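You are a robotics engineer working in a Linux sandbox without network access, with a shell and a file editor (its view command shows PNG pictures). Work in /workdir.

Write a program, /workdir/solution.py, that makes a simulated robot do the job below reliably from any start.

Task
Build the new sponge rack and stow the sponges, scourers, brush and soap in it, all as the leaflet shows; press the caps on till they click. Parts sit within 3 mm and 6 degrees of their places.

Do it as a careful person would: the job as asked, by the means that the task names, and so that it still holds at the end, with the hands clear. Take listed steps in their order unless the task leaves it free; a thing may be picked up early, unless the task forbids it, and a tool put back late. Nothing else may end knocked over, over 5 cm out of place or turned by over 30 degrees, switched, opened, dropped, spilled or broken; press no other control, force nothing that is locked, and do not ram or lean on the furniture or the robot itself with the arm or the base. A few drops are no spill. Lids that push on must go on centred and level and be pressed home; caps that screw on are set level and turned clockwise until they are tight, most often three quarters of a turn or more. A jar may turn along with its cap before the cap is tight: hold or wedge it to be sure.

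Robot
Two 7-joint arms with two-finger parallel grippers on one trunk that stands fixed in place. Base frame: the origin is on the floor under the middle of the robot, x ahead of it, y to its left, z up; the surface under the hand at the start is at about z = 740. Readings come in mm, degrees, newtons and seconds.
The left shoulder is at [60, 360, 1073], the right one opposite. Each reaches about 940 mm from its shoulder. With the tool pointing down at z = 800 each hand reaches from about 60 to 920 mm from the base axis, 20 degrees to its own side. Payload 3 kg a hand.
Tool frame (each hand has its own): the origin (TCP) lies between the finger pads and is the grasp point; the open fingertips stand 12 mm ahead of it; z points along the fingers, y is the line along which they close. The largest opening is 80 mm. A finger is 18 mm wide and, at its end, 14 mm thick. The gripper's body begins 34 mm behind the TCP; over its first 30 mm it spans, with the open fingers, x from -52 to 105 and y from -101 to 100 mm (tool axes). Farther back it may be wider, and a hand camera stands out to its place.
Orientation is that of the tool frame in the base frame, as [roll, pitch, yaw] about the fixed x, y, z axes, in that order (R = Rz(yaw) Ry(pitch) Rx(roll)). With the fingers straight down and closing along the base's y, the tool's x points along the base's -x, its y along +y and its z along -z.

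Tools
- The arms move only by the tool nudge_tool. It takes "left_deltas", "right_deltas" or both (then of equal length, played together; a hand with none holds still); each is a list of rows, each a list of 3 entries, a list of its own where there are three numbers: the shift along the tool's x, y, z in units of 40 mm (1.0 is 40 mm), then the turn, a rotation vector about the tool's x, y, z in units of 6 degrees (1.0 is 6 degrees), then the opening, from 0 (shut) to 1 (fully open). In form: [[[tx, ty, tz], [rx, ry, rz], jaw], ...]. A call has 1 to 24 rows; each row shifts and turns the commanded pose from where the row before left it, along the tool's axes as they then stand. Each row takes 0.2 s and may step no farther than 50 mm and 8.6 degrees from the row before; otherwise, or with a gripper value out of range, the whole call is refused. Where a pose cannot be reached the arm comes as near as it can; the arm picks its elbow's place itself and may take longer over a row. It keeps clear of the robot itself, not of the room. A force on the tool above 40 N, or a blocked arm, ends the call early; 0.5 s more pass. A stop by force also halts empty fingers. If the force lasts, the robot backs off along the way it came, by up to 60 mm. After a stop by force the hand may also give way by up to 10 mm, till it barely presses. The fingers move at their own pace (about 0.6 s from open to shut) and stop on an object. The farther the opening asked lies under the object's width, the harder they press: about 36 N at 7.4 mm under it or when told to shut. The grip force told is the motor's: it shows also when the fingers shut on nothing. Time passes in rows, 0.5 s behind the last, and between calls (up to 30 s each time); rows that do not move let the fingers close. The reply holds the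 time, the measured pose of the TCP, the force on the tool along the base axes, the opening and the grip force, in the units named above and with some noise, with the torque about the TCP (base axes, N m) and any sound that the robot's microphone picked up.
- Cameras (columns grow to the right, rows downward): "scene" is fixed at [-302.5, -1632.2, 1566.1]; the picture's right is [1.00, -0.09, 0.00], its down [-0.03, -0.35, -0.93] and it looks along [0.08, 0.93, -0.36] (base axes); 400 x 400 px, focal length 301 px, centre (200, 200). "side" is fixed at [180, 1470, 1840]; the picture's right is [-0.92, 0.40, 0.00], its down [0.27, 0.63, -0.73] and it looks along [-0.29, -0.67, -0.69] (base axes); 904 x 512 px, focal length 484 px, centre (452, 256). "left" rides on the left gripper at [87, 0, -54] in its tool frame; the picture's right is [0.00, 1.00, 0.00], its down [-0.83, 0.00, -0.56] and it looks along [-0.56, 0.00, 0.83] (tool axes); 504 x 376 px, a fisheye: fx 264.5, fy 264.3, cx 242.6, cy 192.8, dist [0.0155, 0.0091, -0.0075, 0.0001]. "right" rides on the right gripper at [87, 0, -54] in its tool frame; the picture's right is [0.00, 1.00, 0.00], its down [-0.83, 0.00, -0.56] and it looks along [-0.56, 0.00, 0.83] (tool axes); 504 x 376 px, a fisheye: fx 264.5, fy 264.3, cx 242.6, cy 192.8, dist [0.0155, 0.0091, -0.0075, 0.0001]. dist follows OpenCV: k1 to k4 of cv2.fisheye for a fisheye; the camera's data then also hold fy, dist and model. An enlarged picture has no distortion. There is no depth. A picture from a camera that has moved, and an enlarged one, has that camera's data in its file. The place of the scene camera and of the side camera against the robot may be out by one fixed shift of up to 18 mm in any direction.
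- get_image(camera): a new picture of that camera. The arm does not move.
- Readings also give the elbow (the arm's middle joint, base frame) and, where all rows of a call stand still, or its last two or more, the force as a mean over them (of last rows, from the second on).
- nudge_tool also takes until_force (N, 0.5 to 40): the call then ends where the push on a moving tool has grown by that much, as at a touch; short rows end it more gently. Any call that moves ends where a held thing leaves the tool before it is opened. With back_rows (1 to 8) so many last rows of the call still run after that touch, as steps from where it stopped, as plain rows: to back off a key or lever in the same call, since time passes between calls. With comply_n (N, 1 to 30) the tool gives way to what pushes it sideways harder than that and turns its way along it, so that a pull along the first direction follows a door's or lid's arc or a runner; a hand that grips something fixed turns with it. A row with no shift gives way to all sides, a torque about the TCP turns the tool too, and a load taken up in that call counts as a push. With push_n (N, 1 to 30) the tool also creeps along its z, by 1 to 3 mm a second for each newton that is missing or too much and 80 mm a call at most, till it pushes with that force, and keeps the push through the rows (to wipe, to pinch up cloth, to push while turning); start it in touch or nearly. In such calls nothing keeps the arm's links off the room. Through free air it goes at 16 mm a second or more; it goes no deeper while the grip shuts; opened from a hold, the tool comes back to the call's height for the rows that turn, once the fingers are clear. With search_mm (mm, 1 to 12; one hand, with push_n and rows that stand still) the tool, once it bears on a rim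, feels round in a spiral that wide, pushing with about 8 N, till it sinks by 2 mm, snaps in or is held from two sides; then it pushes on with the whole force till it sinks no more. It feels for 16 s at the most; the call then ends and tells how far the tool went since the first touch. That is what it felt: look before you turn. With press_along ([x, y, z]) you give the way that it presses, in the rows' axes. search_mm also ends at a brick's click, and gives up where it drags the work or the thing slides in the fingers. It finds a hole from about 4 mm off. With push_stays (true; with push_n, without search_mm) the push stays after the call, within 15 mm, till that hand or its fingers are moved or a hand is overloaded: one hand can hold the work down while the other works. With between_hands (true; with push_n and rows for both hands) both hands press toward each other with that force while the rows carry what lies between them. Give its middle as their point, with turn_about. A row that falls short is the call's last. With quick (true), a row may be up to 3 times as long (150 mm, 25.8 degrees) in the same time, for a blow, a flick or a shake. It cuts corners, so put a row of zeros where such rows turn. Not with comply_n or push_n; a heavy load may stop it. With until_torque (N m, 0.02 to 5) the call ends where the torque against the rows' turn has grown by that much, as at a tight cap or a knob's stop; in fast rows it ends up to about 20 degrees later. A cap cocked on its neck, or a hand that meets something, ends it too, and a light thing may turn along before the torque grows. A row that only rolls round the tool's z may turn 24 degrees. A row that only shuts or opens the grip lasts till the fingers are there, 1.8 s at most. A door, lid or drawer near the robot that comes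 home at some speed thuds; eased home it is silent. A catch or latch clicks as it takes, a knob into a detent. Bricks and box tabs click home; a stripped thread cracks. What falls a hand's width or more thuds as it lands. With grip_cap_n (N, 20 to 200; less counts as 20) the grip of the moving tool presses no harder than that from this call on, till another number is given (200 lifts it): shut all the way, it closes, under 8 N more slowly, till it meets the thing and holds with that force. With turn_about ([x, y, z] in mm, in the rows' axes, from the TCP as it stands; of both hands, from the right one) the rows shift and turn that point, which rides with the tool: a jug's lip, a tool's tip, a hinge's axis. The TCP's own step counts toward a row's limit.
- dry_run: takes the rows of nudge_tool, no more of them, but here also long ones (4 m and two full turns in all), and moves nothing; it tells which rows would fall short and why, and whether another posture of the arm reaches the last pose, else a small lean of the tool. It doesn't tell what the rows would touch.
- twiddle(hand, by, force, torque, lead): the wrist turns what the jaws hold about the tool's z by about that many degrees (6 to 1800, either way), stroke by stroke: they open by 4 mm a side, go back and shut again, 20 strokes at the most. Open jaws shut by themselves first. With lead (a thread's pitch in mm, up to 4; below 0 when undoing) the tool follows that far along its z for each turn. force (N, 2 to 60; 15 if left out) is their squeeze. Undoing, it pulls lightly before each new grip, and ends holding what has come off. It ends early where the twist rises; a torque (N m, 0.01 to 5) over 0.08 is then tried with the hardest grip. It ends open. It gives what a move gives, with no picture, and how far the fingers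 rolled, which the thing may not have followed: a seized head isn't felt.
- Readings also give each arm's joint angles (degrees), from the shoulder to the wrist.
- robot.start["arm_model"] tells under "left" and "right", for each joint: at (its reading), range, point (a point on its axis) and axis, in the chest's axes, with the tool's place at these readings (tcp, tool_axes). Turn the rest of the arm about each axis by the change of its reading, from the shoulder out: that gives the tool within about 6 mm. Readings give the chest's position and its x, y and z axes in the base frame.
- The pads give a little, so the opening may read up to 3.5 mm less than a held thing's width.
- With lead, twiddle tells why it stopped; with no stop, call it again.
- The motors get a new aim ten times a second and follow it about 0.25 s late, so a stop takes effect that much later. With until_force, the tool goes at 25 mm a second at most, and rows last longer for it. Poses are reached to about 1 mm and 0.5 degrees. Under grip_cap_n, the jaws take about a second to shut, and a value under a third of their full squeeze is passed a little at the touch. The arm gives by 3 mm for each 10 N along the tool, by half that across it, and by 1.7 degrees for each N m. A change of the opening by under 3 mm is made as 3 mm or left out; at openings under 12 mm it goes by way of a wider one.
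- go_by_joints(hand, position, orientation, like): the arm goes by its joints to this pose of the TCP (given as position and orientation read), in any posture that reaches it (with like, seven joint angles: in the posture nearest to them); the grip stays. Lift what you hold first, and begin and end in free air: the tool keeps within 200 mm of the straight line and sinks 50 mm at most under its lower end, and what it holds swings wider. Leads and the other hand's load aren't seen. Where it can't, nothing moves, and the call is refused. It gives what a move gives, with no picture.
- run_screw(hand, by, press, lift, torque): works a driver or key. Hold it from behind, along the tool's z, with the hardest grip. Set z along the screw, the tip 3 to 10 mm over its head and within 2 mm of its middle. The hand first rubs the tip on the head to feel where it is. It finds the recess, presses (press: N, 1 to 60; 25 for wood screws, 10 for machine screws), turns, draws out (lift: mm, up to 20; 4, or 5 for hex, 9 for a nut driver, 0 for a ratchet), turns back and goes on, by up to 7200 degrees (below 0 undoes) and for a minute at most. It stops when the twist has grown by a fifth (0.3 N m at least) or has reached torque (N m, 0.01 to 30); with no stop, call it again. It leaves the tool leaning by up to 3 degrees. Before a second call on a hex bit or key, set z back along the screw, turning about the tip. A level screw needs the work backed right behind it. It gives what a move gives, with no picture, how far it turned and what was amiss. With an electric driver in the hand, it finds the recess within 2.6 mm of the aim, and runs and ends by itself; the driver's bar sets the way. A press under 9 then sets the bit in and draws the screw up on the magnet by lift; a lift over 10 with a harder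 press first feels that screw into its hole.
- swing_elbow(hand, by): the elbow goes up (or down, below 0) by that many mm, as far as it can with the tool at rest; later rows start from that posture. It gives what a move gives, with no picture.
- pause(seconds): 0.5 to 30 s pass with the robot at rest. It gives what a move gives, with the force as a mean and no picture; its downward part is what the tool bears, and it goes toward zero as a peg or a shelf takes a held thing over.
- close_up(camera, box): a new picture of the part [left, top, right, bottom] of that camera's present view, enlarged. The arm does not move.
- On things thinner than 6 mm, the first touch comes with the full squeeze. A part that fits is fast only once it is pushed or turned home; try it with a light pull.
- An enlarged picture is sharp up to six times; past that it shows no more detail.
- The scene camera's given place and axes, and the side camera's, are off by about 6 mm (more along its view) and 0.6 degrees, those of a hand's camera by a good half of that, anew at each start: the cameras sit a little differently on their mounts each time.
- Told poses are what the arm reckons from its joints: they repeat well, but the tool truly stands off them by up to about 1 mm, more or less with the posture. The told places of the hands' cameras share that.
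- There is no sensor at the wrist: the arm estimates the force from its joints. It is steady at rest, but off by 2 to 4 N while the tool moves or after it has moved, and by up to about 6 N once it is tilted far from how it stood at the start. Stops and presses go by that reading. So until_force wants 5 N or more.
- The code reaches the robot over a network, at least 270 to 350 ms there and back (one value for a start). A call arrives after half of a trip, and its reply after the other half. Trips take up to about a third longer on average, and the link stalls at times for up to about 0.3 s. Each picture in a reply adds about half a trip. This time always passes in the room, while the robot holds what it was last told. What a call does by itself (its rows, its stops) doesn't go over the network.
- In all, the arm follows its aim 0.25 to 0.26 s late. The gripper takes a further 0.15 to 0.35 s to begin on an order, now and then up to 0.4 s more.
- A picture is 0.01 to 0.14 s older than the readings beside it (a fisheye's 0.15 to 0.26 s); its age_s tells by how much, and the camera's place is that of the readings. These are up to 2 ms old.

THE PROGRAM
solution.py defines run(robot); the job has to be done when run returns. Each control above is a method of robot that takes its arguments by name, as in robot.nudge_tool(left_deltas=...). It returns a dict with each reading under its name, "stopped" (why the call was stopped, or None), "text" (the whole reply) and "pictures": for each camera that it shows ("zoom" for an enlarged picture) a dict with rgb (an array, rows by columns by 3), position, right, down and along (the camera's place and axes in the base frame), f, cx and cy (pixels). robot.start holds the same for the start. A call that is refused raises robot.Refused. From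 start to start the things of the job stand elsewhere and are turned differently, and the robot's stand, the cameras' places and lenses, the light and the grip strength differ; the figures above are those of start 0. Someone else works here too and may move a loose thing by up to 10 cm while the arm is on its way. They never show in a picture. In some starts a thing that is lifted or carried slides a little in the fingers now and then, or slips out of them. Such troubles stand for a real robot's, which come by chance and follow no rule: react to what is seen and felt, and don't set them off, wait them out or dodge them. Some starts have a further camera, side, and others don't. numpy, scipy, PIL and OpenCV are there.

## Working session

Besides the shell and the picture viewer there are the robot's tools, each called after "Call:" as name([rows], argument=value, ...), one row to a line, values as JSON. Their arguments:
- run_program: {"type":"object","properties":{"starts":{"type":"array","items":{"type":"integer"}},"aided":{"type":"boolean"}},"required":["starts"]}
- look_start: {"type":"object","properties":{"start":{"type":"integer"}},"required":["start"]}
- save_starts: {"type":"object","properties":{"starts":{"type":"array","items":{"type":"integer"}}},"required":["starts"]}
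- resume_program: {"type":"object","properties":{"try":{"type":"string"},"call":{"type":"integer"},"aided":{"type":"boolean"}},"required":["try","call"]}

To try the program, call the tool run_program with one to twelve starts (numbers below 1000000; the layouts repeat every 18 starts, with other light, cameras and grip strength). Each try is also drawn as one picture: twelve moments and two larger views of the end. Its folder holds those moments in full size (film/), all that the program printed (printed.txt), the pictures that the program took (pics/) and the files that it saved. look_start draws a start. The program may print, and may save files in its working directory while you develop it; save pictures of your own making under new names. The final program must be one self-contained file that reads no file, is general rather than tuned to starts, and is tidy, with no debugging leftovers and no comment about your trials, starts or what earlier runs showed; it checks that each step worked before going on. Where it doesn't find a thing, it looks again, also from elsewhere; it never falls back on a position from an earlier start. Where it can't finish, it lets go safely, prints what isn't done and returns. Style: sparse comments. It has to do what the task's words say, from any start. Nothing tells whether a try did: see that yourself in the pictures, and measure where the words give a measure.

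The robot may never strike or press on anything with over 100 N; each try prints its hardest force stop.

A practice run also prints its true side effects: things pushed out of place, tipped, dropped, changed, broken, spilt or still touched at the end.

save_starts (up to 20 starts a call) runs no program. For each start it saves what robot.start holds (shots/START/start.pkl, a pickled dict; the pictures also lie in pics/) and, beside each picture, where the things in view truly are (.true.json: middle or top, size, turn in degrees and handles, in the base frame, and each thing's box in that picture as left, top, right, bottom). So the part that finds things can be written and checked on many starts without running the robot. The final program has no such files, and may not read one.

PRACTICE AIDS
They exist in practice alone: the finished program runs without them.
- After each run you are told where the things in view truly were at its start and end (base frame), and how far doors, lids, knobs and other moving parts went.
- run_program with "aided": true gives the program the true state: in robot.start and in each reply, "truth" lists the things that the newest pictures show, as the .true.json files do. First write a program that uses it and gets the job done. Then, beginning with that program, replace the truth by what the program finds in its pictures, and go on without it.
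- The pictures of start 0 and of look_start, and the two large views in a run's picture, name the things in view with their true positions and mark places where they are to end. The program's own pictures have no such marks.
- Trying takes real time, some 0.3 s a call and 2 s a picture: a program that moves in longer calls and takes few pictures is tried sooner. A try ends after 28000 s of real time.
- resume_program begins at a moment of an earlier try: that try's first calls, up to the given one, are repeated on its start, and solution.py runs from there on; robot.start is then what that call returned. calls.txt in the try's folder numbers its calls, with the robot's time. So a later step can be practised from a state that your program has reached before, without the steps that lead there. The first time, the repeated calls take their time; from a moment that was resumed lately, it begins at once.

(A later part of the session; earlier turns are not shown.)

Call:
run_program(starts=[15,17,8,19,21,29,30,34], aided=true)

```text
start 15: the program ran to its end; ended at 2231 s after 1031 calls; force stops 0; side effects: none; picture: runs/023_start15/film.png
truly, at the start (base frame, mm): rack base middle [579.0, 160.0, 753.0], turned -93.0 degrees; drip pan middle [376.0, 192.0, 758.0], turned 95.0 degrees; sponge basket middle [505.0, 393.0, 765.0], turned 0.0 degrees; brush basket middle [539.0, 588.0, 764.0], turned -169.0 degrees; short post middle [453.0, 203.0, 786.0], turned -90.0 degrees; tall post middle [453.0, 263.0, 804.0], turned -90.0 degrees; short post middle [452.0, 113.0, 786.0], turned -90.0 degrees; tall post middle [452.0, 53.0, 804.0], turned -90.0 degrees; yellow dish sponge middle [414.0, -135.0, 764.0], turned 52.0 degrees; green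 dish sponge middle [540.0, -220.0, 764.0], turned -92.0 degrees; red dish sponge middle [460.0, -276.0, 762.0], turned -96.0 degrees; blue dish sponge middle [540.0, -100.0, 761.0], turned -93.0 degrees; soap dispenser middle [629.0, -189.0, 801.0], turned 1.0 degrees; pot brush middle [650.0, -258.0, 778.0], turned 38.0 degrees; wire scourer middle [717.0, -150.0, 757.0], turned -152.0 degrees; wire scourer middle [626.0, -121.0, 767.0], turned 107.0 degrees
truly, at the end (base frame, mm): rack base middle [579.0, 160.0, 753.0], turned -93.0 degrees; drip pan middle [578.0, 159.0, 755.0], turned 87.0 degrees; sponge basket middle [580.0, 160.0, 786.0], turned 87.0 degrees; brush basket middle [579.0, 161.0, 884.0], turned -93.0 degrees; short post middle [587.0, 294.0, 783.0], turned -92.0 degrees; tall post middle [587.0, 294.0, 855.0], turned -93.0 degrees; short post middle [572.0, 26.0, 783.0], turned -97.0 degrees; tall post middle [572.0, 27.0, 855.0], turned -91.0 degrees; yellow dish sponge middle [582.0, 217.0, 788.0], turned 88.0 degrees; green dish sponge middle [583.0, 217.0, 816.0], turned -93.0 degrees; red dish sponge middle [577.0, 103.0, 786.0], turned -93.0 degrees; blue dish sponge middle [577.0, 101.0, 809.0], turned -93.0 degrees; soap dispenser middle [584.0, 248.0, 923.0], turned -92.0 degrees; pot brush middle [579.0, 190.0, 900.0], turned 44.0 degrees; wire scourer middle [574.0, 73.0, 889.0], turned -141.0 degrees; wire scourer middle [577.0, 132.0, 889.0], turned 149.0 degrees
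no clear way for the left arm; trying again
The rack is built and filled.

start 17: the program ran to its end; ended at 2406 s after 1062 calls; force stops 0; side effects: none; picture: runs/023_start17/film.png
truly, at the start (base frame, mm): rack base middle [527.0, 107.0, 753.0], turned -92.0 degrees; drip pan middle [315.0, 101.0, 758.0], turned -90.0 degrees; sponge basket middle [433.0, 373.0, 765.0], turned 3.0 degrees; brush basket middle [449.0, 531.0, 765.0], turned -164.0 degrees; short post middle [389.0, 146.0, 786.0], turned -90.0 degrees; tall post middle [389.0, 206.0, 804.0], turned -90.0 degrees; short post middle [389.0, 56.0, 786.0], turned -90.0 degrees; tall post middle [389.0, -4.0, 804.0], turned -90.0 degrees; yellow dish sponge middle [402.0, -144.0, 764.0], turned -86.0 degrees; green dish sponge middle [498.0, -302.0, 764.0], turned -63.0 degrees; red dish sponge middle [404.0, -264.0, 762.0], turned -87.0 degrees; blue dish sponge middle [492.0, -143.0, 761.0], turned -92.0 degrees; soap dispenser middle [581.0, -292.0, 801.0], turned -89.0 degrees; pot brush middle [312.0, -272.0, 778.0], turned -79.0 degrees; wire scourer middle [583.0, -87.0, 767.0], turned 99.0 degrees; wire scourer middle [605.0, -197.0, 767.0], turned -80.0 degrees
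truly, at the end (base frame, mm): rack base middle [527.0, 107.0, 753.0], turned -92.0 degrees; drip pan middle [527.0, 108.0, 755.0], turned -92.0 degrees; sponge basket middle [527.0, 107.0, 786.0], turned 89.0 degrees; brush basket middle [527.0, 107.0, 884.0], turned -92.0 degrees; short post middle [530.0, 241.0, 783.0], turned -91.0 degrees; tall post middle [530.0, 241.0, 855.0], turned -92.0 degrees; short post middle [523.0, -27.0, 783.0], turned -95.0 degrees; tall post middle [523.0, -27.0, 855.0], turned -92.0 degrees; yellow dish sponge middle [528.0, 163.0, 788.0], turned -91.0 degrees; green dish sponge middle [528.0, 164.0, 816.0], turned -92.0 degrees; red dish sponge middle [525.0, 48.0, 786.0], turned -92.0 degrees; blue dish sponge middle [526.0, 49.0, 809.0], turned -92.0 degrees; soap dispenser middle [530.0, 194.0, 923.0], turned -90.0 degrees; pot brush middle [527.0, 136.0, 900.0], turned -91.0 degrees; wire scourer middle [526.0, 77.0, 889.0], turned 97.0 degrees; wire scourer middle [524.0, 20.0, 889.0], turned -31.0 degrees
the left arm was stopped: stopped in row 4 (left hand): the held thing left the tool; the commanded pose is now the measured one; trying again
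The rack is built and filled.

start 8: the program ran to its end; ended at 2448 s after 1142 calls; force stops 1, the hardest at 40 N; side effects: none; picture: runs/023_start8/film.png
truly, at the start (base frame, mm): rack base middle [525.0, 200.0, 753.0], turned -90.0 degrees; drip pan middle [332.0, 200.0, 758.0], turned -90.0 degrees; sponge basket middle [460.0, 443.0, 765.0], turned 1.0 degrees; brush basket middle [475.0, 640.0, 764.0], turned 157.0 degrees; short post middle [406.0, 245.0, 786.0], turned -90.0 degrees; tall post middle [406.0, 305.0, 804.0], turned -90.0 degrees; short post middle [406.0, 155.0, 786.0], turned -90.0 degrees; tall post middle [406.0, 95.0, 804.0], turned -90.0 degrees; yellow dish sponge middle [400.0, -50.0, 764.0], turned -87.0 degrees; green dish sponge middle [490.0, -170.0, 764.0], turned -92.0 degrees; red dish sponge middle [413.0, -261.0, 759.0], turned -94.0 degrees; blue dish sponge middle [490.0, -50.0, 761.0], turned -93.0 degrees; soap dispenser middle [658.0, -60.0, 791.0], turned 111.0 degrees; pot brush middle [419.0, -139.0, 778.0], turned -128.0 degrees; wire scourer middle [663.0, -178.0, 757.0], turned -21.0 degrees; wire scourer middle [577.0, -110.0, 767.0], turned -90.0 degrees
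truly, at the end (base frame, mm): rack base middle [525.0, 200.0, 753.0], turned -90.0 degrees; drip pan middle [526.0, 199.0, 755.0], turned -90.0 degrees; sponge basket middle [525.0, 200.0, 786.0], turned 90.0 degrees; brush basket middle [526.0, 200.0, 884.0], turned 90.0 degrees; short post middle [525.0, 334.0, 783.0], turned -90.0 degrees; tall post middle [526.0, 334.0, 855.0], turned -93.0 degrees; short post middle [525.0, 66.0, 783.0], turned -88.0 degrees; tall post middle [525.0, 66.0, 855.0], turned -88.0 degrees; yellow dish sponge middle [525.0, 257.0, 788.0], turned -90.0 degrees; green dish sponge middle [525.0, 258.0, 816.0], turned -90.0 degrees; red dish sponge middle [526.0, 142.0, 786.0], turned -90.0 degrees; blue dish sponge middle [525.0, 142.0, 809.0], turned -90.0 degrees; soap dispenser middle [525.0, 288.0, 923.0], turned -92.0 degrees; pot brush middle [526.0, 227.0, 900.0], turned -127.0 degrees; wire scourer middle [526.0, 113.0, 889.0], turned 1.0 degrees; wire scourer middle [526.0, 170.0, 889.0], turned -45.0 degrees
the left arm was stopped: stopped in row 5 (left hand): the held thing left the tool; the commanded pose is now the measured one; trying again
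The rack is built and filled.

start 19: the program ran to its end; ended at 1421 s after 596 calls; force stops 0; side effects: none; picture: runs/023_start19/film.png
truly, at the start (base frame, mm): rack base middle [525.0, 100.0, 753.0], turned -90.0 degrees; drip pan middle [331.0, 99.0, 758.0], turned -90.0 degrees; sponge basket middle [446.0, 371.0, 765.0], turned 7.0 degrees; brush basket middle [422.0, 541.0, 765.0], turned 169.0 degrees; short post middle [405.0, 143.0, 786.0], turned -90.0 degrees; tall post middle [406.0, 203.0, 804.0], turned -90.0 degrees; short post middle [405.0, 53.0, 786.0], turned -90.0 degrees; tall post middle [405.0, -7.0, 804.0], turned -90.0 degrees; yellow dish sponge middle [400.0, -150.0, 764.0], turned -87.0 degrees; green dish sponge middle [490.0, -270.0, 764.0], turned -92.0 degrees; red dish sponge middle [410.0, -316.0, 762.0], turned -101.0 degrees; blue dish sponge middle [490.0, -150.0, 761.0], turned -93.0 degrees; soap dispenser middle [639.0, -189.0, 791.0], turned 172.0 degrees; pot brush middle [276.0, -269.0, 773.0], turned -90.0 degrees; wire scourer middle [607.0, -122.0, 767.0], turned -176.0 degrees; wire scourer middle [674.0, -278.0, 757.0], turned -97.0 degrees
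truly, at the end (base frame, mm): rack base middle [525.0, 100.0, 753.0], turned -90.0 degrees; drip pan middle [526.0, 101.0, 755.0], turned -90.0 degrees; sponge basket middle [446.0, 371.0, 765.0], turned 7.0 degrees; brush basket middle [422.0, 541.0, 765.0], turned 169.0 degrees; short post middle [525.0, 234.0, 783.0], turned -92.0 degrees; tall post middle [406.0, 203.0, 804.0], turned -90.0 degrees; short post middle [429.0, 119.0, 758.0], turned -91.0 degrees; tall post middle [405.0, -7.0, 804.0], turned -90.0 degrees; yellow dish sponge middle [400.0, -150.0, 764.0], turned -87.0 degrees; green dish sponge middle [490.0, -270.0, 764.0], turned -92.0 degrees; red dish sponge middle [410.0, -316.0, 762.0], turned -101.0 degrees; blue dish sponge middle [490.0, -150.0, 761.0], turned -93.0 degrees; soap dispenser middle [639.0, -189.0, 791.0], turned 172.0 degrees; pot brush middle [276.0, -269.0, 773.0], turned -90.0 degrees; wire scourer middle [607.0, -122.0, 767.0], turned -176.0 degrees; wire scourer middle [674.0, -278.0, 757.0], turned -97.0 degrees
the left arm stands badly for carrying the drip pan; trying again
the short post does not go down into its place; trying again
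the fingers do not get down to the short post; trying again
the fingers do not get down to the short post; trying again
the fingers do not get down to the short post; trying again
the fingers do not get down to the short post; trying again
the fingers do not get down to the short post; trying again
the fingers do not get down to the short post; trying again
the fingers do not get down to the short post; trying again
the fingers do not get down to the short post; trying again
Cannot go on: the short post will not go into its place
Not done: the short post is not in the rack; the sponge basket is not in the rack; the yellow sponge is not in the rack; the red sponge is not in the rack; the green sponge is not in the rack; the blue sponge is not in the rack; the tall post is not in the rack; the tall post is not in the rack; the brush basket is not in the rack; the cap is not in the rack; the cap is not in the rack; the scourer is not in the rack; the scourer is not in the rack; the brush is not in the rack; the soap is not in the rack

start 21: the program ran to its end; ended at 2483 s after 1187 calls; force stops 0; side effects: none; picture: runs/023_start21/film.png
truly, at the start (base frame, mm): rack base middle [573.0, 261.0, 753.0], turned -92.0 degrees; drip pan middle [378.0, 254.0, 758.0], turned -89.0 degrees; sponge basket middle [531.0, 512.0, 765.0], turned -8.0 degrees; brush basket middle [530.0, 676.0, 765.0], turned 169.0 degrees; short post middle [451.0, 301.0, 786.0], turned -89.0 degrees; tall post middle [450.0, 361.0, 804.0], turned -89.0 degrees; short post middle [453.0, 211.0, 786.0], turned -89.0 degrees; tall post middle [454.0, 151.0, 804.0], turned -89.0 degrees; yellow dish sponge middle [452.0, 9.0, 764.0], turned -89.0 degrees;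 green dish sponge middle [537.0, -114.0, 764.0], turned -94.0 degrees; red dish sponge middle [448.0, -194.0, 759.0], turned -3.0 degrees; blue dish sponge middle [542.0, 6.0, 761.0], turned -95.0 degrees; soap dispenser middle [623.0, -148.0, 801.0], turned -92.0 degrees; pot brush middle [325.0, -110.0, 773.0], turned 36.0 degrees; wire scourer middle [655.0, 17.0, 767.0], turned 98.0 degrees; wire scourer middle [613.0, -84.0, 767.0], turned 76.0 degrees
truly, at the end (base frame, mm): rack base middle [573.0, 261.0, 753.0], turned -92.0 degrees; drip pan middle [573.0, 262.0, 755.0], turned -92.0 degrees; sponge basket middle [573.0, 261.0, 786.0], turned -92.0 degrees; brush basket middle [573.0, 261.0, 884.0], turned 88.0 degrees; short post middle [578.0, 395.0, 783.0], turned -94.0 degrees; tall post middle [578.0, 395.0, 855.0], turned -88.0 degrees; short post middle [568.0, 127.0, 783.0], turned -93.0 degrees; tall post middle [568.0, 127.0, 855.0], turned -158.0 degrees; yellow dish sponge middle [574.0, 318.0, 788.0], turned -92.0 degrees; green dish sponge middle [574.0, 318.0, 816.0], turned -92.0 degrees; red dish sponge middle [570.0, 203.0, 786.0], turned -92.0 degrees; blue dish sponge middle [570.0, 202.0, 809.0], turned -92.0 degrees; soap dispenser middle [577.0, 347.0, 923.0], turned -94.0 degrees; pot brush middle [574.0, 291.0, 900.0], turned 35.0 degrees; wire scourer middle [573.0, 232.0, 889.0], turned 35.0 degrees; wire scourer middle [571.0, 175.0, 889.0], turned 80.0 degrees
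the tall post does not go down into its place; trying again
The rack is built and filled.

start 29: the program ran to its end; ended at 2515 s after 1229 calls; force stops 0; side effects: none; picture: runs/023_start29/film.png
truly, at the start (base frame, mm): rack base middle [619.0, 209.0, 753.0], turned -85.0 degrees; drip pan middle [422.0, 210.0, 758.0], turned -92.0 degrees; sponge basket middle [540.0, 451.0, 765.0], turned 2.0 degrees; brush basket middle [473.0, 570.0, 765.0], turned -2.0 degrees; short post middle [497.0, 253.0, 786.0], turned -92.0 degrees; tall post middle [499.0, 313.0, 804.0], turned -92.0 degrees; short post middle [495.0, 163.0, 786.0], turned -92.0 degrees; tall post middle [493.0, 103.0, 804.0], turned -92.0 degrees; yellow dish sponge middle [677.0, -206.0, 764.0], turned -81.0 degrees; green dish sponge middle [590.0, -170.0, 764.0], turned -92.0 degrees; red dish sponge middle [500.0, -170.0, 762.0], turned -88.0 degrees; blue dish sponge middle [590.0, -50.0, 761.0], turned -93.0 degrees; soap dispenser middle [775.0, -122.0, 791.0], turned 77.0 degrees; pot brush middle [417.0, -266.0, 772.0], turned -174.0 degrees; wire scourer middle [677.0, -25.0, 767.0], turned -90.0 degrees; wire scourer middle [677.0, -110.0, 767.0], turned -90.0 degrees
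truly, at the end (base frame, mm): rack base middle [619.0, 209.0, 753.0], turned -85.0 degrees; drip pan middle [618.0, 208.0, 755.0], turned 96.0 degrees; sponge basket middle [619.0, 209.0, 786.0], turned -85.0 degrees; brush basket middle [618.0, 209.0, 884.0], turned -85.0 degrees; short post middle [607.0, 342.0, 783.0], turned -84.0 degrees; tall post middle [606.0, 342.0, 855.0], turned -86.0 degrees; short post middle [631.0, 75.0, 783.0], turned -89.0 degrees; tall post middle [631.0, 75.0, 855.0], turned -83.0 degrees; yellow dish sponge middle [614.0, 263.0, 788.0], turned -84.0 degrees; green dish sponge middle [613.0, 266.0, 816.0], turned -85.0 degrees; red dish sponge middle [624.0, 151.0, 786.0], turned -85.0 degrees; blue dish sponge middle [624.0, 150.0, 809.0], turned -85.0 degrees; soap dispenser middle [612.0, 296.0, 923.0], turned -85.0 degrees; pot brush middle [615.0, 239.0, 900.0], turned -104.0 degrees; wire scourer middle [620.0, 180.0, 889.0], turned -69.0 degrees; wire scourer middle [627.0, 122.0, 889.0], turned -129.0 degrees
the left arm was stopped: stopped in row 6 (left hand): the held thing left the tool; the commanded pose is now the measured one; trying again
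The rack is built and filled.

start 30: the program ran to its end; ended at 902 s after 358 calls; force stops 0; side effects: none; picture: runs/023_start30/film.png
truly, at the start (base frame, mm): rack base middle [506.0, 303.0, 753.0], turned -90.0 degrees; drip pan middle [332.0, 300.0, 758.0], turned -90.0 degrees; sponge basket middle [439.0, 553.0, 765.0], turned -6.0 degrees; brush basket middle [421.0, 718.0, 765.0], turned 173.0 degrees; short post middle [406.0, 345.0, 786.0], turned -90.0 degrees; tall post middle [406.0, 405.0, 804.0], turned -90.0 degrees; short post middle [406.0, 255.0, 786.0], turned -90.0 degrees; tall post middle [406.0, 195.0, 804.0], turned -90.0 degrees; yellow dish sponge middle [315.0, -116.0, 764.0], turned -178.0 degrees; green dish sponge middle [490.0, -70.0, 764.0], turned -92.0 degrees; red dish sponge middle [400.0, -70.0, 762.0], turned -88.0 degrees; blue dish sponge middle [490.0, 50.0, 761.0], turned -93.0 degrees; soap dispenser middle [595.0, 100.0, 801.0], turned 16.0 degrees; pot brush middle [277.0, -30.0, 773.0], turned 121.0 degrees; wire scourer middle [658.0, 2.0, 757.0], turned 48.0 degrees; wire scourer middle [635.0, -89.0, 761.0], turned -121.0 degrees
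truly, at the end (base frame, mm): rack base middle [506.0, 303.0, 753.0], turned -90.0 degrees; drip pan middle [341.0, 259.0, 758.0], turned -90.0 degrees; sponge basket middle [439.0, 553.0, 765.0], turned -6.0 degrees; brush basket middle [421.0, 718.0, 765.0], turned 173.0 degrees; short post middle [406.0, 345.0, 786.0], turned -90.0 degrees; tall post middle [406.0, 405.0, 804.0], turned -90.0 degrees; short post middle [406.0, 255.0, 786.0], turned -90.0 degrees; tall post middle [406.0, 195.0, 804.0], turned -90.0 degrees; yellow dish sponge middle [315.0, -116.0, 764.0], turned -178.0 degrees; green dish sponge middle [490.0, -70.0, 764.0], turned -92.0 degrees; red dish sponge middle [400.0, -70.0, 762.0], turned -88.0 degrees; blue dish sponge middle [490.0, 50.0, 761.0], turned -93.0 degrees; soap dispenser middle [595.0, 100.0, 801.0], turned 16.0 degrees; pot brush middle [277.0, -30.0, 773.0], turned 121.0 degrees; wire scourer middle [658.0, 2.0, 757.0], turned 48.0 degrees; wire scourer middle [635.0, -89.0, 761.0], turned -121.0 degrees
the fingers do not get down to the drip pan; trying again
no hand can bring the drip pan to its place; trying again
no hand can bring the drip pan to its place; trying again
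no hand can bring the drip pan to its place; trying again
no hand can bring the drip pan to its place; trying again
no hand can bring the drip pan to its place; trying again
no hand can bring the drip pan to its place; trying again
no hand can bring the drip pan to its place; trying again
no hand can bring the drip pan to its place; trying again
Cannot go on: the drip pan will not go into its place
Not done: the drip pan is not in the rack; the short post is not in the rack; the short post is not in the rack; the sponge basket is not in the rack; the yellow sponge is not in the rack; the red sponge is not in the rack; the green sponge is not in the rack; the blue sponge is not in the rack; the tall post is not in the rack; the tall post is not in the rack; the brush basket is not in the rack; the cap is not in the rack; the cap is not in the rack; the scourer is not in the rack; the scourer is not in the rack; the brush is not in the rack; the soap is not in the rack

start 34: the program ran to its end; ended at 2479 s after 1132 calls; force stops 0; side effects: none; picture: runs/023_start34/film.png
truly, at the start (base frame, mm): rack base middle [519.0, 92.0, 753.0], turned -89.0 degrees; drip pan middle [332.0, 100.0, 758.0], turned -90.0 degrees; sponge basket middle [444.0, 349.0, 765.0], turned 5.0 degrees; brush basket middle [429.0, 504.0, 765.0], turned 0.0 degrees; short post middle [406.0, 145.0, 786.0], turned -90.0 degrees; tall post middle [406.0, 205.0, 804.0], turned -90.0 degrees; short post middle [406.0, 55.0, 786.0], turned -90.0 degrees; tall post middle [406.0, -5.0, 804.0], turned -90.0 degrees; yellow dish sponge middle [359.0, -180.0, 764.0], turned -176.0 degrees; green dish sponge middle [492.0, -361.0, 761.0], turned -123.0 degrees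; red dish sponge middle [400.0, -270.0, 762.0], turned -88.0 degrees; blue dish sponge middle [480.0, -193.0, 761.0], turned 98.0 degrees; soap dispenser middle [684.0, -294.0, 760.0], turned 90.0 degrees; pot brush middle [277.0, -275.0, 773.0], turned 12.0 degrees; wire scourer middle [577.0, -125.0, 767.0], turned -90.0 degrees; wire scourer middle [646.0, -215.0, 757.0], turned -73.0 degrees
truly, at the end (base frame, mm): rack base middle [519.0, 92.0, 753.0], turned -89.0 degrees; drip pan middle [519.0, 92.0, 755.0], turned 91.0 degrees; sponge basket middle [519.0, 92.0, 786.0], turned 91.0 degrees; brush basket middle [519.0, 92.0, 884.0], turned -89.0 degrees; short post middle [517.0, 226.0, 783.0], turned -89.0 degrees; tall post middle [517.0, 226.0, 855.0], turned -87.0 degrees; short post middle [522.0, -42.0, 783.0], turned -88.0 degrees; tall post middle [521.0, -42.0, 855.0], turned -90.0 degrees; yellow dish sponge middle [519.0, 149.0, 788.0], turned 91.0 degrees; green dish sponge middle [518.0, 151.0, 816.0], turned -89.0 degrees; red dish sponge middle [520.0, 33.0, 786.0], turned -89.0 degrees; blue dish sponge middle [519.0, 35.0, 809.0], turned 91.0 degrees; soap dispenser middle [518.0, 180.0, 923.0], turned -90.0 degrees; pot brush middle [520.0, 121.0, 900.0], turned -9.0 degrees; wire scourer middle [519.0, 63.0, 889.0], turned -89.0 degrees; wire scourer middle [521.0, 5.0, 889.0], turned -10.0 degrees
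the fingers do not get down to the drip pan; trying again
The rack is built and filled.
```

```bash
cd /workdir && ls && wc -l src/*.py && cat lg.sh && ls runs | tail -30
```

```text
M0L.npy
base_x.py
build.py
dev.py
err.py
ex
lg.sh
mem.log
mont.py
p.py
p2.py
pics
rect.py
res.py
runs
sh.py
shares.py
shots
sim.py
sits.py
solution.py
src
src_old
start0
sub.py
t1.py
t10.py
t11.py
t12.py
t13.py
t14.py
t15.py
t16.py
t17.py
t18.py
t2.py
t20.py
t21.py
t22.py
t23.py
t24.py
t25.py
t3.py
t4.py
t5.py
t6.py
t7.py
t8.py
t9.py
tr.py
v
  109 src/a_geom.py
  392 src/b_vision.py
  170 src/c_parts.py
  268 src/d_arm.py
  371 src/e_scene.py
  252 src/f_job.py
  369 src/g_job.py
    9 src/z_run.py
 1940 total
#!/bin/bash
# lg.sh RUN [pattern]
f=$(ls -d /workdir/runs/$1 | tail -1)/log.txt
sed -E 's/^\[([0-9]*) [0-9]*s\] */\1 /; s/np\.float64//g; s/, /,/g; s/\.0([],])/\1/g' $f | grep -E "${2:-.}" | cut -c1-${3:-170}
017_start4
019_start11
019_start12
019_start16
019_start4
019_start5
019_start6
020_start6
021_start10
021_start13
021_start14
021_start7
021_start8
021_start9
022_start13
022_start14
022_start15
022_start17
022_start22
022_start23
022_start24
022_start8
023_start15
023_start17
023_start19
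023_start21
023_start29
023_start30
023_start34
023_start8
```

```bash
cd /workdir && cat src/f_job.py
```

```text
# ---------------------------------------------------------------- planning

LIFT, HOVER = 45.0, 35.0
NEAR = 135.0    # a thing within this distance of a grip may be in the hand's way
LEEWAYS = 1.5, 1.5, 1.7, 2.0, 2.4, 3.0, 7.5     # how far off a thing may sit, by the times it has been set down


@dataclass(eq=False)
class Slot:
    """A place in the rack: by a point on the part that bears it, or between two such parts."""
    kind: Kind
    parents: list
    x: float
    height: float           # of its underside above the base's
    depth: float = 0.0      # how far it slides into or onto its parents
    thing: Thing = None
    tries: int = 0
    placings: int = 0
    done: bool = False
    allowance: np.ndarray = field(default_factory=lambda: np.eye(4))

    @property
    def goal(self):
        if not self.parents:
            return self.thing.pose
        first = self.parents[0]
        points = [apply(p.thing.pose, (0, 0, 0 if p.kind.period else p.kind.high[2])) for p in self.parents]
        yaw = heading(first.goal[:3, 0])
        if len(points) > 1 or first.kind.period:
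            yaw += wrap(heading(points[1] - points[0] if len(points) > 1 else first.thing.pose[:3, 0]) - yaw, 180)
        halfway = (first.goal + first.thing.pose)[:3, 3] / 2    # between where the parent belongs and where it is
        x, y, _ = np.mean(points, 0) if self.depth else halfway
        return flat(x, y, halfway[2] - first.height + self.height, yaw) @ shift(self.x)


def leaflet_steps(base):
    """The leaflet's steps in order; x runs to the right as seen from the rack's teal front."""
    base = Slot(BASE, [], 0, 0, thing=base)
    pan = Slot(PAN, [base], 0, 7)
    short = [Slot(SHORT_POST, [base], x, 7, 20) for x in (-PITCH, PITCH)]
    lower = Slot(SPONGE_BASKET, short, 0, 31, 32)
    sponges = [Slot(kind, [lower], x, height) for kind, x, height in
               ((YELLOW, -58, 34), (RED, 58, 34), (GREEN, -58, 62), (BLUE, 58, 58))]
    tall = [Slot(TALL_POST, [post], 0, 61, 18) for post in short]
    upper = Slot(BRUSH_BASKET, tall, 0, 129, 24)
    caps = [Slot(CAP, [post], 0, 159, 10) for post in tall]
    rest = [Slot(kind, [upper], x, 132) for kind, x in ((SCOURER, 87), (SCOURER, 29), (BRUSH, -29), (SOAP, -87))]
    return [[pan], short, [lower], sponges[:2], sponges[2:], tall, [upper], caps, rest]


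@dataclass
class Way:
    """Which hand takes a thing, how, and where it is put down."""
    arm: Arm
    grip: np.ndarray
    width: float
    opening: float              # of the fingers as they come
    parting: float = OPEN       # and as they go
    goal: np.ndarray = None
    depth: float = 0.0
    final: bool = False


def alike(kind, pose):
    """All poses in which the thing sits as it does in this one."""
    return [pose @ turn(Z, yaw) for yaw in range(0, 360, kind.period or 15)]


def miss(kind, pose, goal):
    """How a thing misses its goal: sideways, by its highest corner, and in degrees."""
    turned = min(gap(pose, same)[1] for same in alike(kind, goal)) if kind.period else angle(pose[:3, 2], goal[:3, 2])
    high = abs(apply(pose, kind.hull) - apply(goal, kind.hull))[:, 2].max()
    return (apply(pose, kind.middle) - apply(goal, kind.middle)) * [1, 1, 0], high, turned


def backed(tool, distance):
    """The tool drawn back as nearly upward as it can without its fingers moving sideways."""
    return shift(*distance * unit(Z - tool[:3, 1] * tool[2, 1])) @ tool


def overhead(tool):
    """The tool straight above, clear of any loose thing."""
    return raised(tool, max(0, 5 - Space(floor=TALLEST).clearance(tool, np.append(finger_boxes(OPEN), HAND, 0))))


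def grips(kind, pose):
    """Ways to take the thing where it lies, as (cost, tool in its frame, width)."""
    lying = 35 < tilt(pose) < 145
    across = heading(np.cross(pose[2, :3], Z)) + 90 if 1 < tilt(pose) < 179 else 0
    backs = (0, 3, 5.5) if kind.rolls and lying else (0, 2.5, 4) if kind.soft else (0, 2.5, 5.5, 9) if kind is CAP else (0,)
    found = []
    for rank, (point, way, width) in enumerate(kind.holds):
        yaws = (way, way + 180) if way is not None else across + np.arange(0, 360, 180 if lying else 15)
        leans = range(-180, 180, 15) if kind.rolls else range(-45, 46, 15) if way is None else (0, -10, 10, -20, 20)
        for yaw, lean, back in itertools.product(yaws, leans, backs):
            cost = 4 * rank + 0.6 * abs(lean) + back + back ** 2 / 2 + 2 * kind.soft * max(0, abs(point[0]) - 20)
            found.append((cost, tool_down(point, yaw, lean) @ shift(z=-3 - back), width))
    if kind is CAP and lying:
        for yaw, flip, back in itertools.product(range(0, 360, 15), (90, -90), (6, 9.5, 13, 15)):
            found.append((70 + 2 * back, flat(*kind.middle, across + yaw) @ turn(X, flip) @ shift(z=-back), kind.high[2]))
    for cost, grip, width in found:
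        tool = pose @ grip
        slant = angle(tool[:3, 2], -Z)
        if slant < 50 and abs(tool[2, 1]) < 0.5:
            yield cost + 0.4 * slant + 60 * abs(tool[2, 1]), grip, width


def remembered(method):
    """Keeps a method's answers for a pose and whatever else it is given."""
    def recall(self, pose, *rest):
        key = method, pose.round(1).tobytes(), *rest
        if key not in self.memory:
            self.memory[key] = method(self, pose, *rest)
        return self.memory[key]
    return recall


class Planner:
    """Finds a hand, a grip and a route for a thing; daring adds to all clearances."""

    def __init__(self, scene, thing, favourite, space=None, daring=0.0):
        self.scene, self.thing, self.kind = scene, thing, thing.kind
        self.favourite, self.daring = favourite, daring
        self.space = space or scene.space(thing)
        self.itself = Space([thing.kind.cloud], floor=-np.inf)
        self.memory = {}

    @remembered
    def room(self, tool, opening):
        """The clearance of the tool at a thing and on its way there; the hand's counts less than the fingers'."""
        least = self.space.FAR
        for pose in tool, backed(tool, 12), backed(tool, 30):
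            if least > -self.daring:
                least = min(least, self.space.clearance(pose, finger_boxes(opening)), self.space.clearance(pose, HAND) - 3)
        return least + self.daring

    @remembered
    def posture(self, tool, arm):
        joints = arm.posture(tool)
        return joints if joints is not None and self.space.spares(arm, joints) else None

    def passes(self, pose, grip, opening):
        """Whether fingers that far open come and go without catching on the thing itself."""
        return all(self.itself.clearance(inverse(pose) @ backed(pose @ grip, distance), finger_boxes(opening)) > 0.5
                   for distance in (0, 12, 24))

    @remembered
    def opening(self, grip, width, pose):
        """The best opening to come with, as (what its tightness costs, opening), or None."""
        pose = np.reshape(pose, (4, 4))
        if self.itself.clearance(grip, HAND) > 1:
            rooms = [(min(self.room(pose @ grip, width + spare), spare / 2), spare) for spare in (8, 13, 4, 20, 28)]
            for room, spare in sorted(rooms, key=lambda option: -round(min(option[0], 10), 1)):
                if room > 0.5 and self.passes(pose, grip, width + 0.75 * spare):
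                    return 5 * max(0, 6 - room), min(width + spare, OPEN)

    def picks(self, pose, limit=lambda: np.inf):
        """Ways to take the thing from that pose, with their costs, as long as these stay under the limit."""
        options = []
        for (cost, grip, width), arm in itertools.product(grips(self.kind, pose), self.scene.arms):
            tool = pose @ grip
            way = tool[:3, 3] - arm.shoulder
            cost += abs(wrap(heading(tool[:3, 1]) - 90 - heading(way))) / 10 + max(0, norm(way[:2]) - 650) / 10
            cost += sum(8 + 14 * (gap(tool, old)[1] < 20) for other, old in self.thing.attempts if other is arm)
            failures = sum(norm((tool - old)[:3, 3]) < 8 and abs(tool[:3, 1] @ old[:3, 1]) > 0.94 for _, old in self.thing.attempts)
            if failures < 2 or self.daring > 0:
                options.append((cost + 30 * (arm is not self.favourite), arm, grip, width))
        for cost, arm, grip, width in sorted(options, key=lambda option: option[0]):
            opening = cost < limit() and self.opening(grip, width, tuple(pose.flat))
            if opening and cost + opening[0] < limit() and all(self.posture(tool, arm) is not None for tool in (pose @ grip, overhead(pose @ grip))):
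                yield cost + opening[0], Way(arm, grip, width, opening[1])

    def can_pick(self):
        return any(self.picks(self.thing.pose))

    def way(self, goals, depth=0.0, pose=None):
        """The best way to one of the goals, from where the thing is or from that pose."""
        pose = self.thing.pose if pose is None else pose
        least, best = np.inf, None
        for cost, way in self.picks(pose, lambda: least - 3):
            way.depth = depth
            for extra, goal, parting in sorted(self.endings(way, pose, goals), key=lambda ending: ending[0]):
                if cost + extra < least - 3 and self.carries(way, pose @ way.grip, goal @ way.grip):
                    least, best, way.goal, way.parting = cost + extra, way, goal, parting
        return best

    def endings(self, way, pose, goals):
        """The goals at which the fingers can let go, as (cost, goal, opening)."""
        parting = next((way.width + spare for spare in (6, 14, 30) if self.passes(goals[0], way.grip, way.width + 0.8 * spare)), None)
        for goal in goals if parting else ():
            room = self.room(goal @ way.grip, parting)
            if room > 0.3:
                yield gap(pose, goal)[1] / 10 + 6 * max(0, 4 - room), goal, parting

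    def carries(self, way, start, end, joints=None):
        arm, lifted, above = way.arm, raised(start, LIFT), raised(end, way.depth + HOVER)
        if self.posture(end, arm) is None:
            return False
        joints = self.space.trace(arm, self.posture(start, arm) if joints is None else joints, between(start, lifted, 30))
        route = joints is not None and self.space.route(arm, lifted, joints, above, way.width, (self.kind, way.grip))
        return bool(route) and self.space.trace(arm, route[1], between(above, end, 30)) is not None

    def spots(self, near, shun=()):
        """Roomy places on the mats, handy ones first."""
        reach = norm(self.kind.hull[:, :2]).max() + 4
        grids = [apply(pose, box(*(np.arange(-h, h, 10) for h in half - reach - 15), (0,)).reshape(-1, 3)) for pose, half in self.scene.mats]
        spots, points = np.vstack([np.zeros((0, 3)), *grids]), self.space.points
        room = cKDTree(points[points[:, 2] > MAT + 2, :2]).query(spots[:, :2])[0] - reach
        chosen = []
        for k in np.argsort(norm(spots - near) / 5 - np.minimum(room, 90)):
            apart = all(norm((spots[k] - other)[:2]) > NEAR + self.kind.size + 5 for other in shun)
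            if room[k] > 8 and apart and all(norm(spots[k] - other) > 60 for other in chosen):
                chosen.append(spots[k])
        return chosen[:6]

    def rests(self, spots):
        """Ways to put the thing down at the spots, upright if possible; an upturned one is tipped to fall on its side."""
        kind, poses = self.kind, []
        for degrees in (110, 120) if tilt(self.thing.pose) > 135 else (0, 90) if kind.rolls else (0,):
            yaws = range(0, 360 if degrees else kind.period or 1, 45)
            poses += [flat(*spot, yaw) @ kind.tipped(degrees) for spot in spots for yaw in yaws]
        return filter(None, (self.way(alike(kind, pose)) for pose in poses))

    def aside(self, *shun):
        """A way to a place on a mat that is away from these points."""
        return next(self.rests(self.spots(self.thing.centre, shun)), None)

    def shove(self):
        """A way to slide a low thing with the shut fingertips, to where it can be taken."""
        pose, hull = self.thing.pose, self.thing.outline()
        ground = cv2.convexHull(np.float32(np.vstack([*self.scene.fixed, self.scene.base.outline()])[:, :2]))
        lying = self.kind.rolls and 35 < tilt(pose) < 145
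        yaws = heading(pose[:3, 2 if lying else 0]) + np.arange(0, 360, 180 if lying else 90 if self.kind.period else 30)
        for distance, yaw in itertools.product((40, 60, 80), yaws) if np.ptp(hull[:, 2]) < 45 else ():
            lane = flat(*self.thing.centre[:2], hull[:, 2].min(), yaw)
            low, high = (bound(apply(inverse(lane), hull), 0) for bound in (np.min, np.max))
            goal = shift(*distance * lane[:3, 0]) @ pose
            if (self.space.clearance(lane, np.column_stack([low * [0, 1, 0] + 6 * Z, high + distance * X])[None]) < -1
                    or cv2.pointPolygonTest(ground, goal[:2, 3].tolist(), False) < 0 or not any(self.picks(goal))):
                continue
            for height, flip, arm in itertools.product((17, 25), (0, 180), self.scene.arms):
                grip = inverse(pose) @ lane @ tool_down((low[0] - 13, 0, height), flip)
                path = between(pose @ grip, goal @ grip, 10) + [pose @ grip, overhead(pose @ grip)]
                if all(self.room(tool, 0) > 1.5 and self.posture(tool, arm) is not None for tool in path):
                    return Way(arm, grip, 0, 0, goal=goal)

    def detour(self, goals, depth):
        """A way to a place on a mat from where the thing can be taken better."""
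        pose = self.thing.pose
        for way in self.rests(self.spots((pose + goals[0])[:3, 3] / 2)) if self.can_pick() else ():
            if tilt(pose) > 135 or self.way(goals, depth, way.goal):
                return way
```

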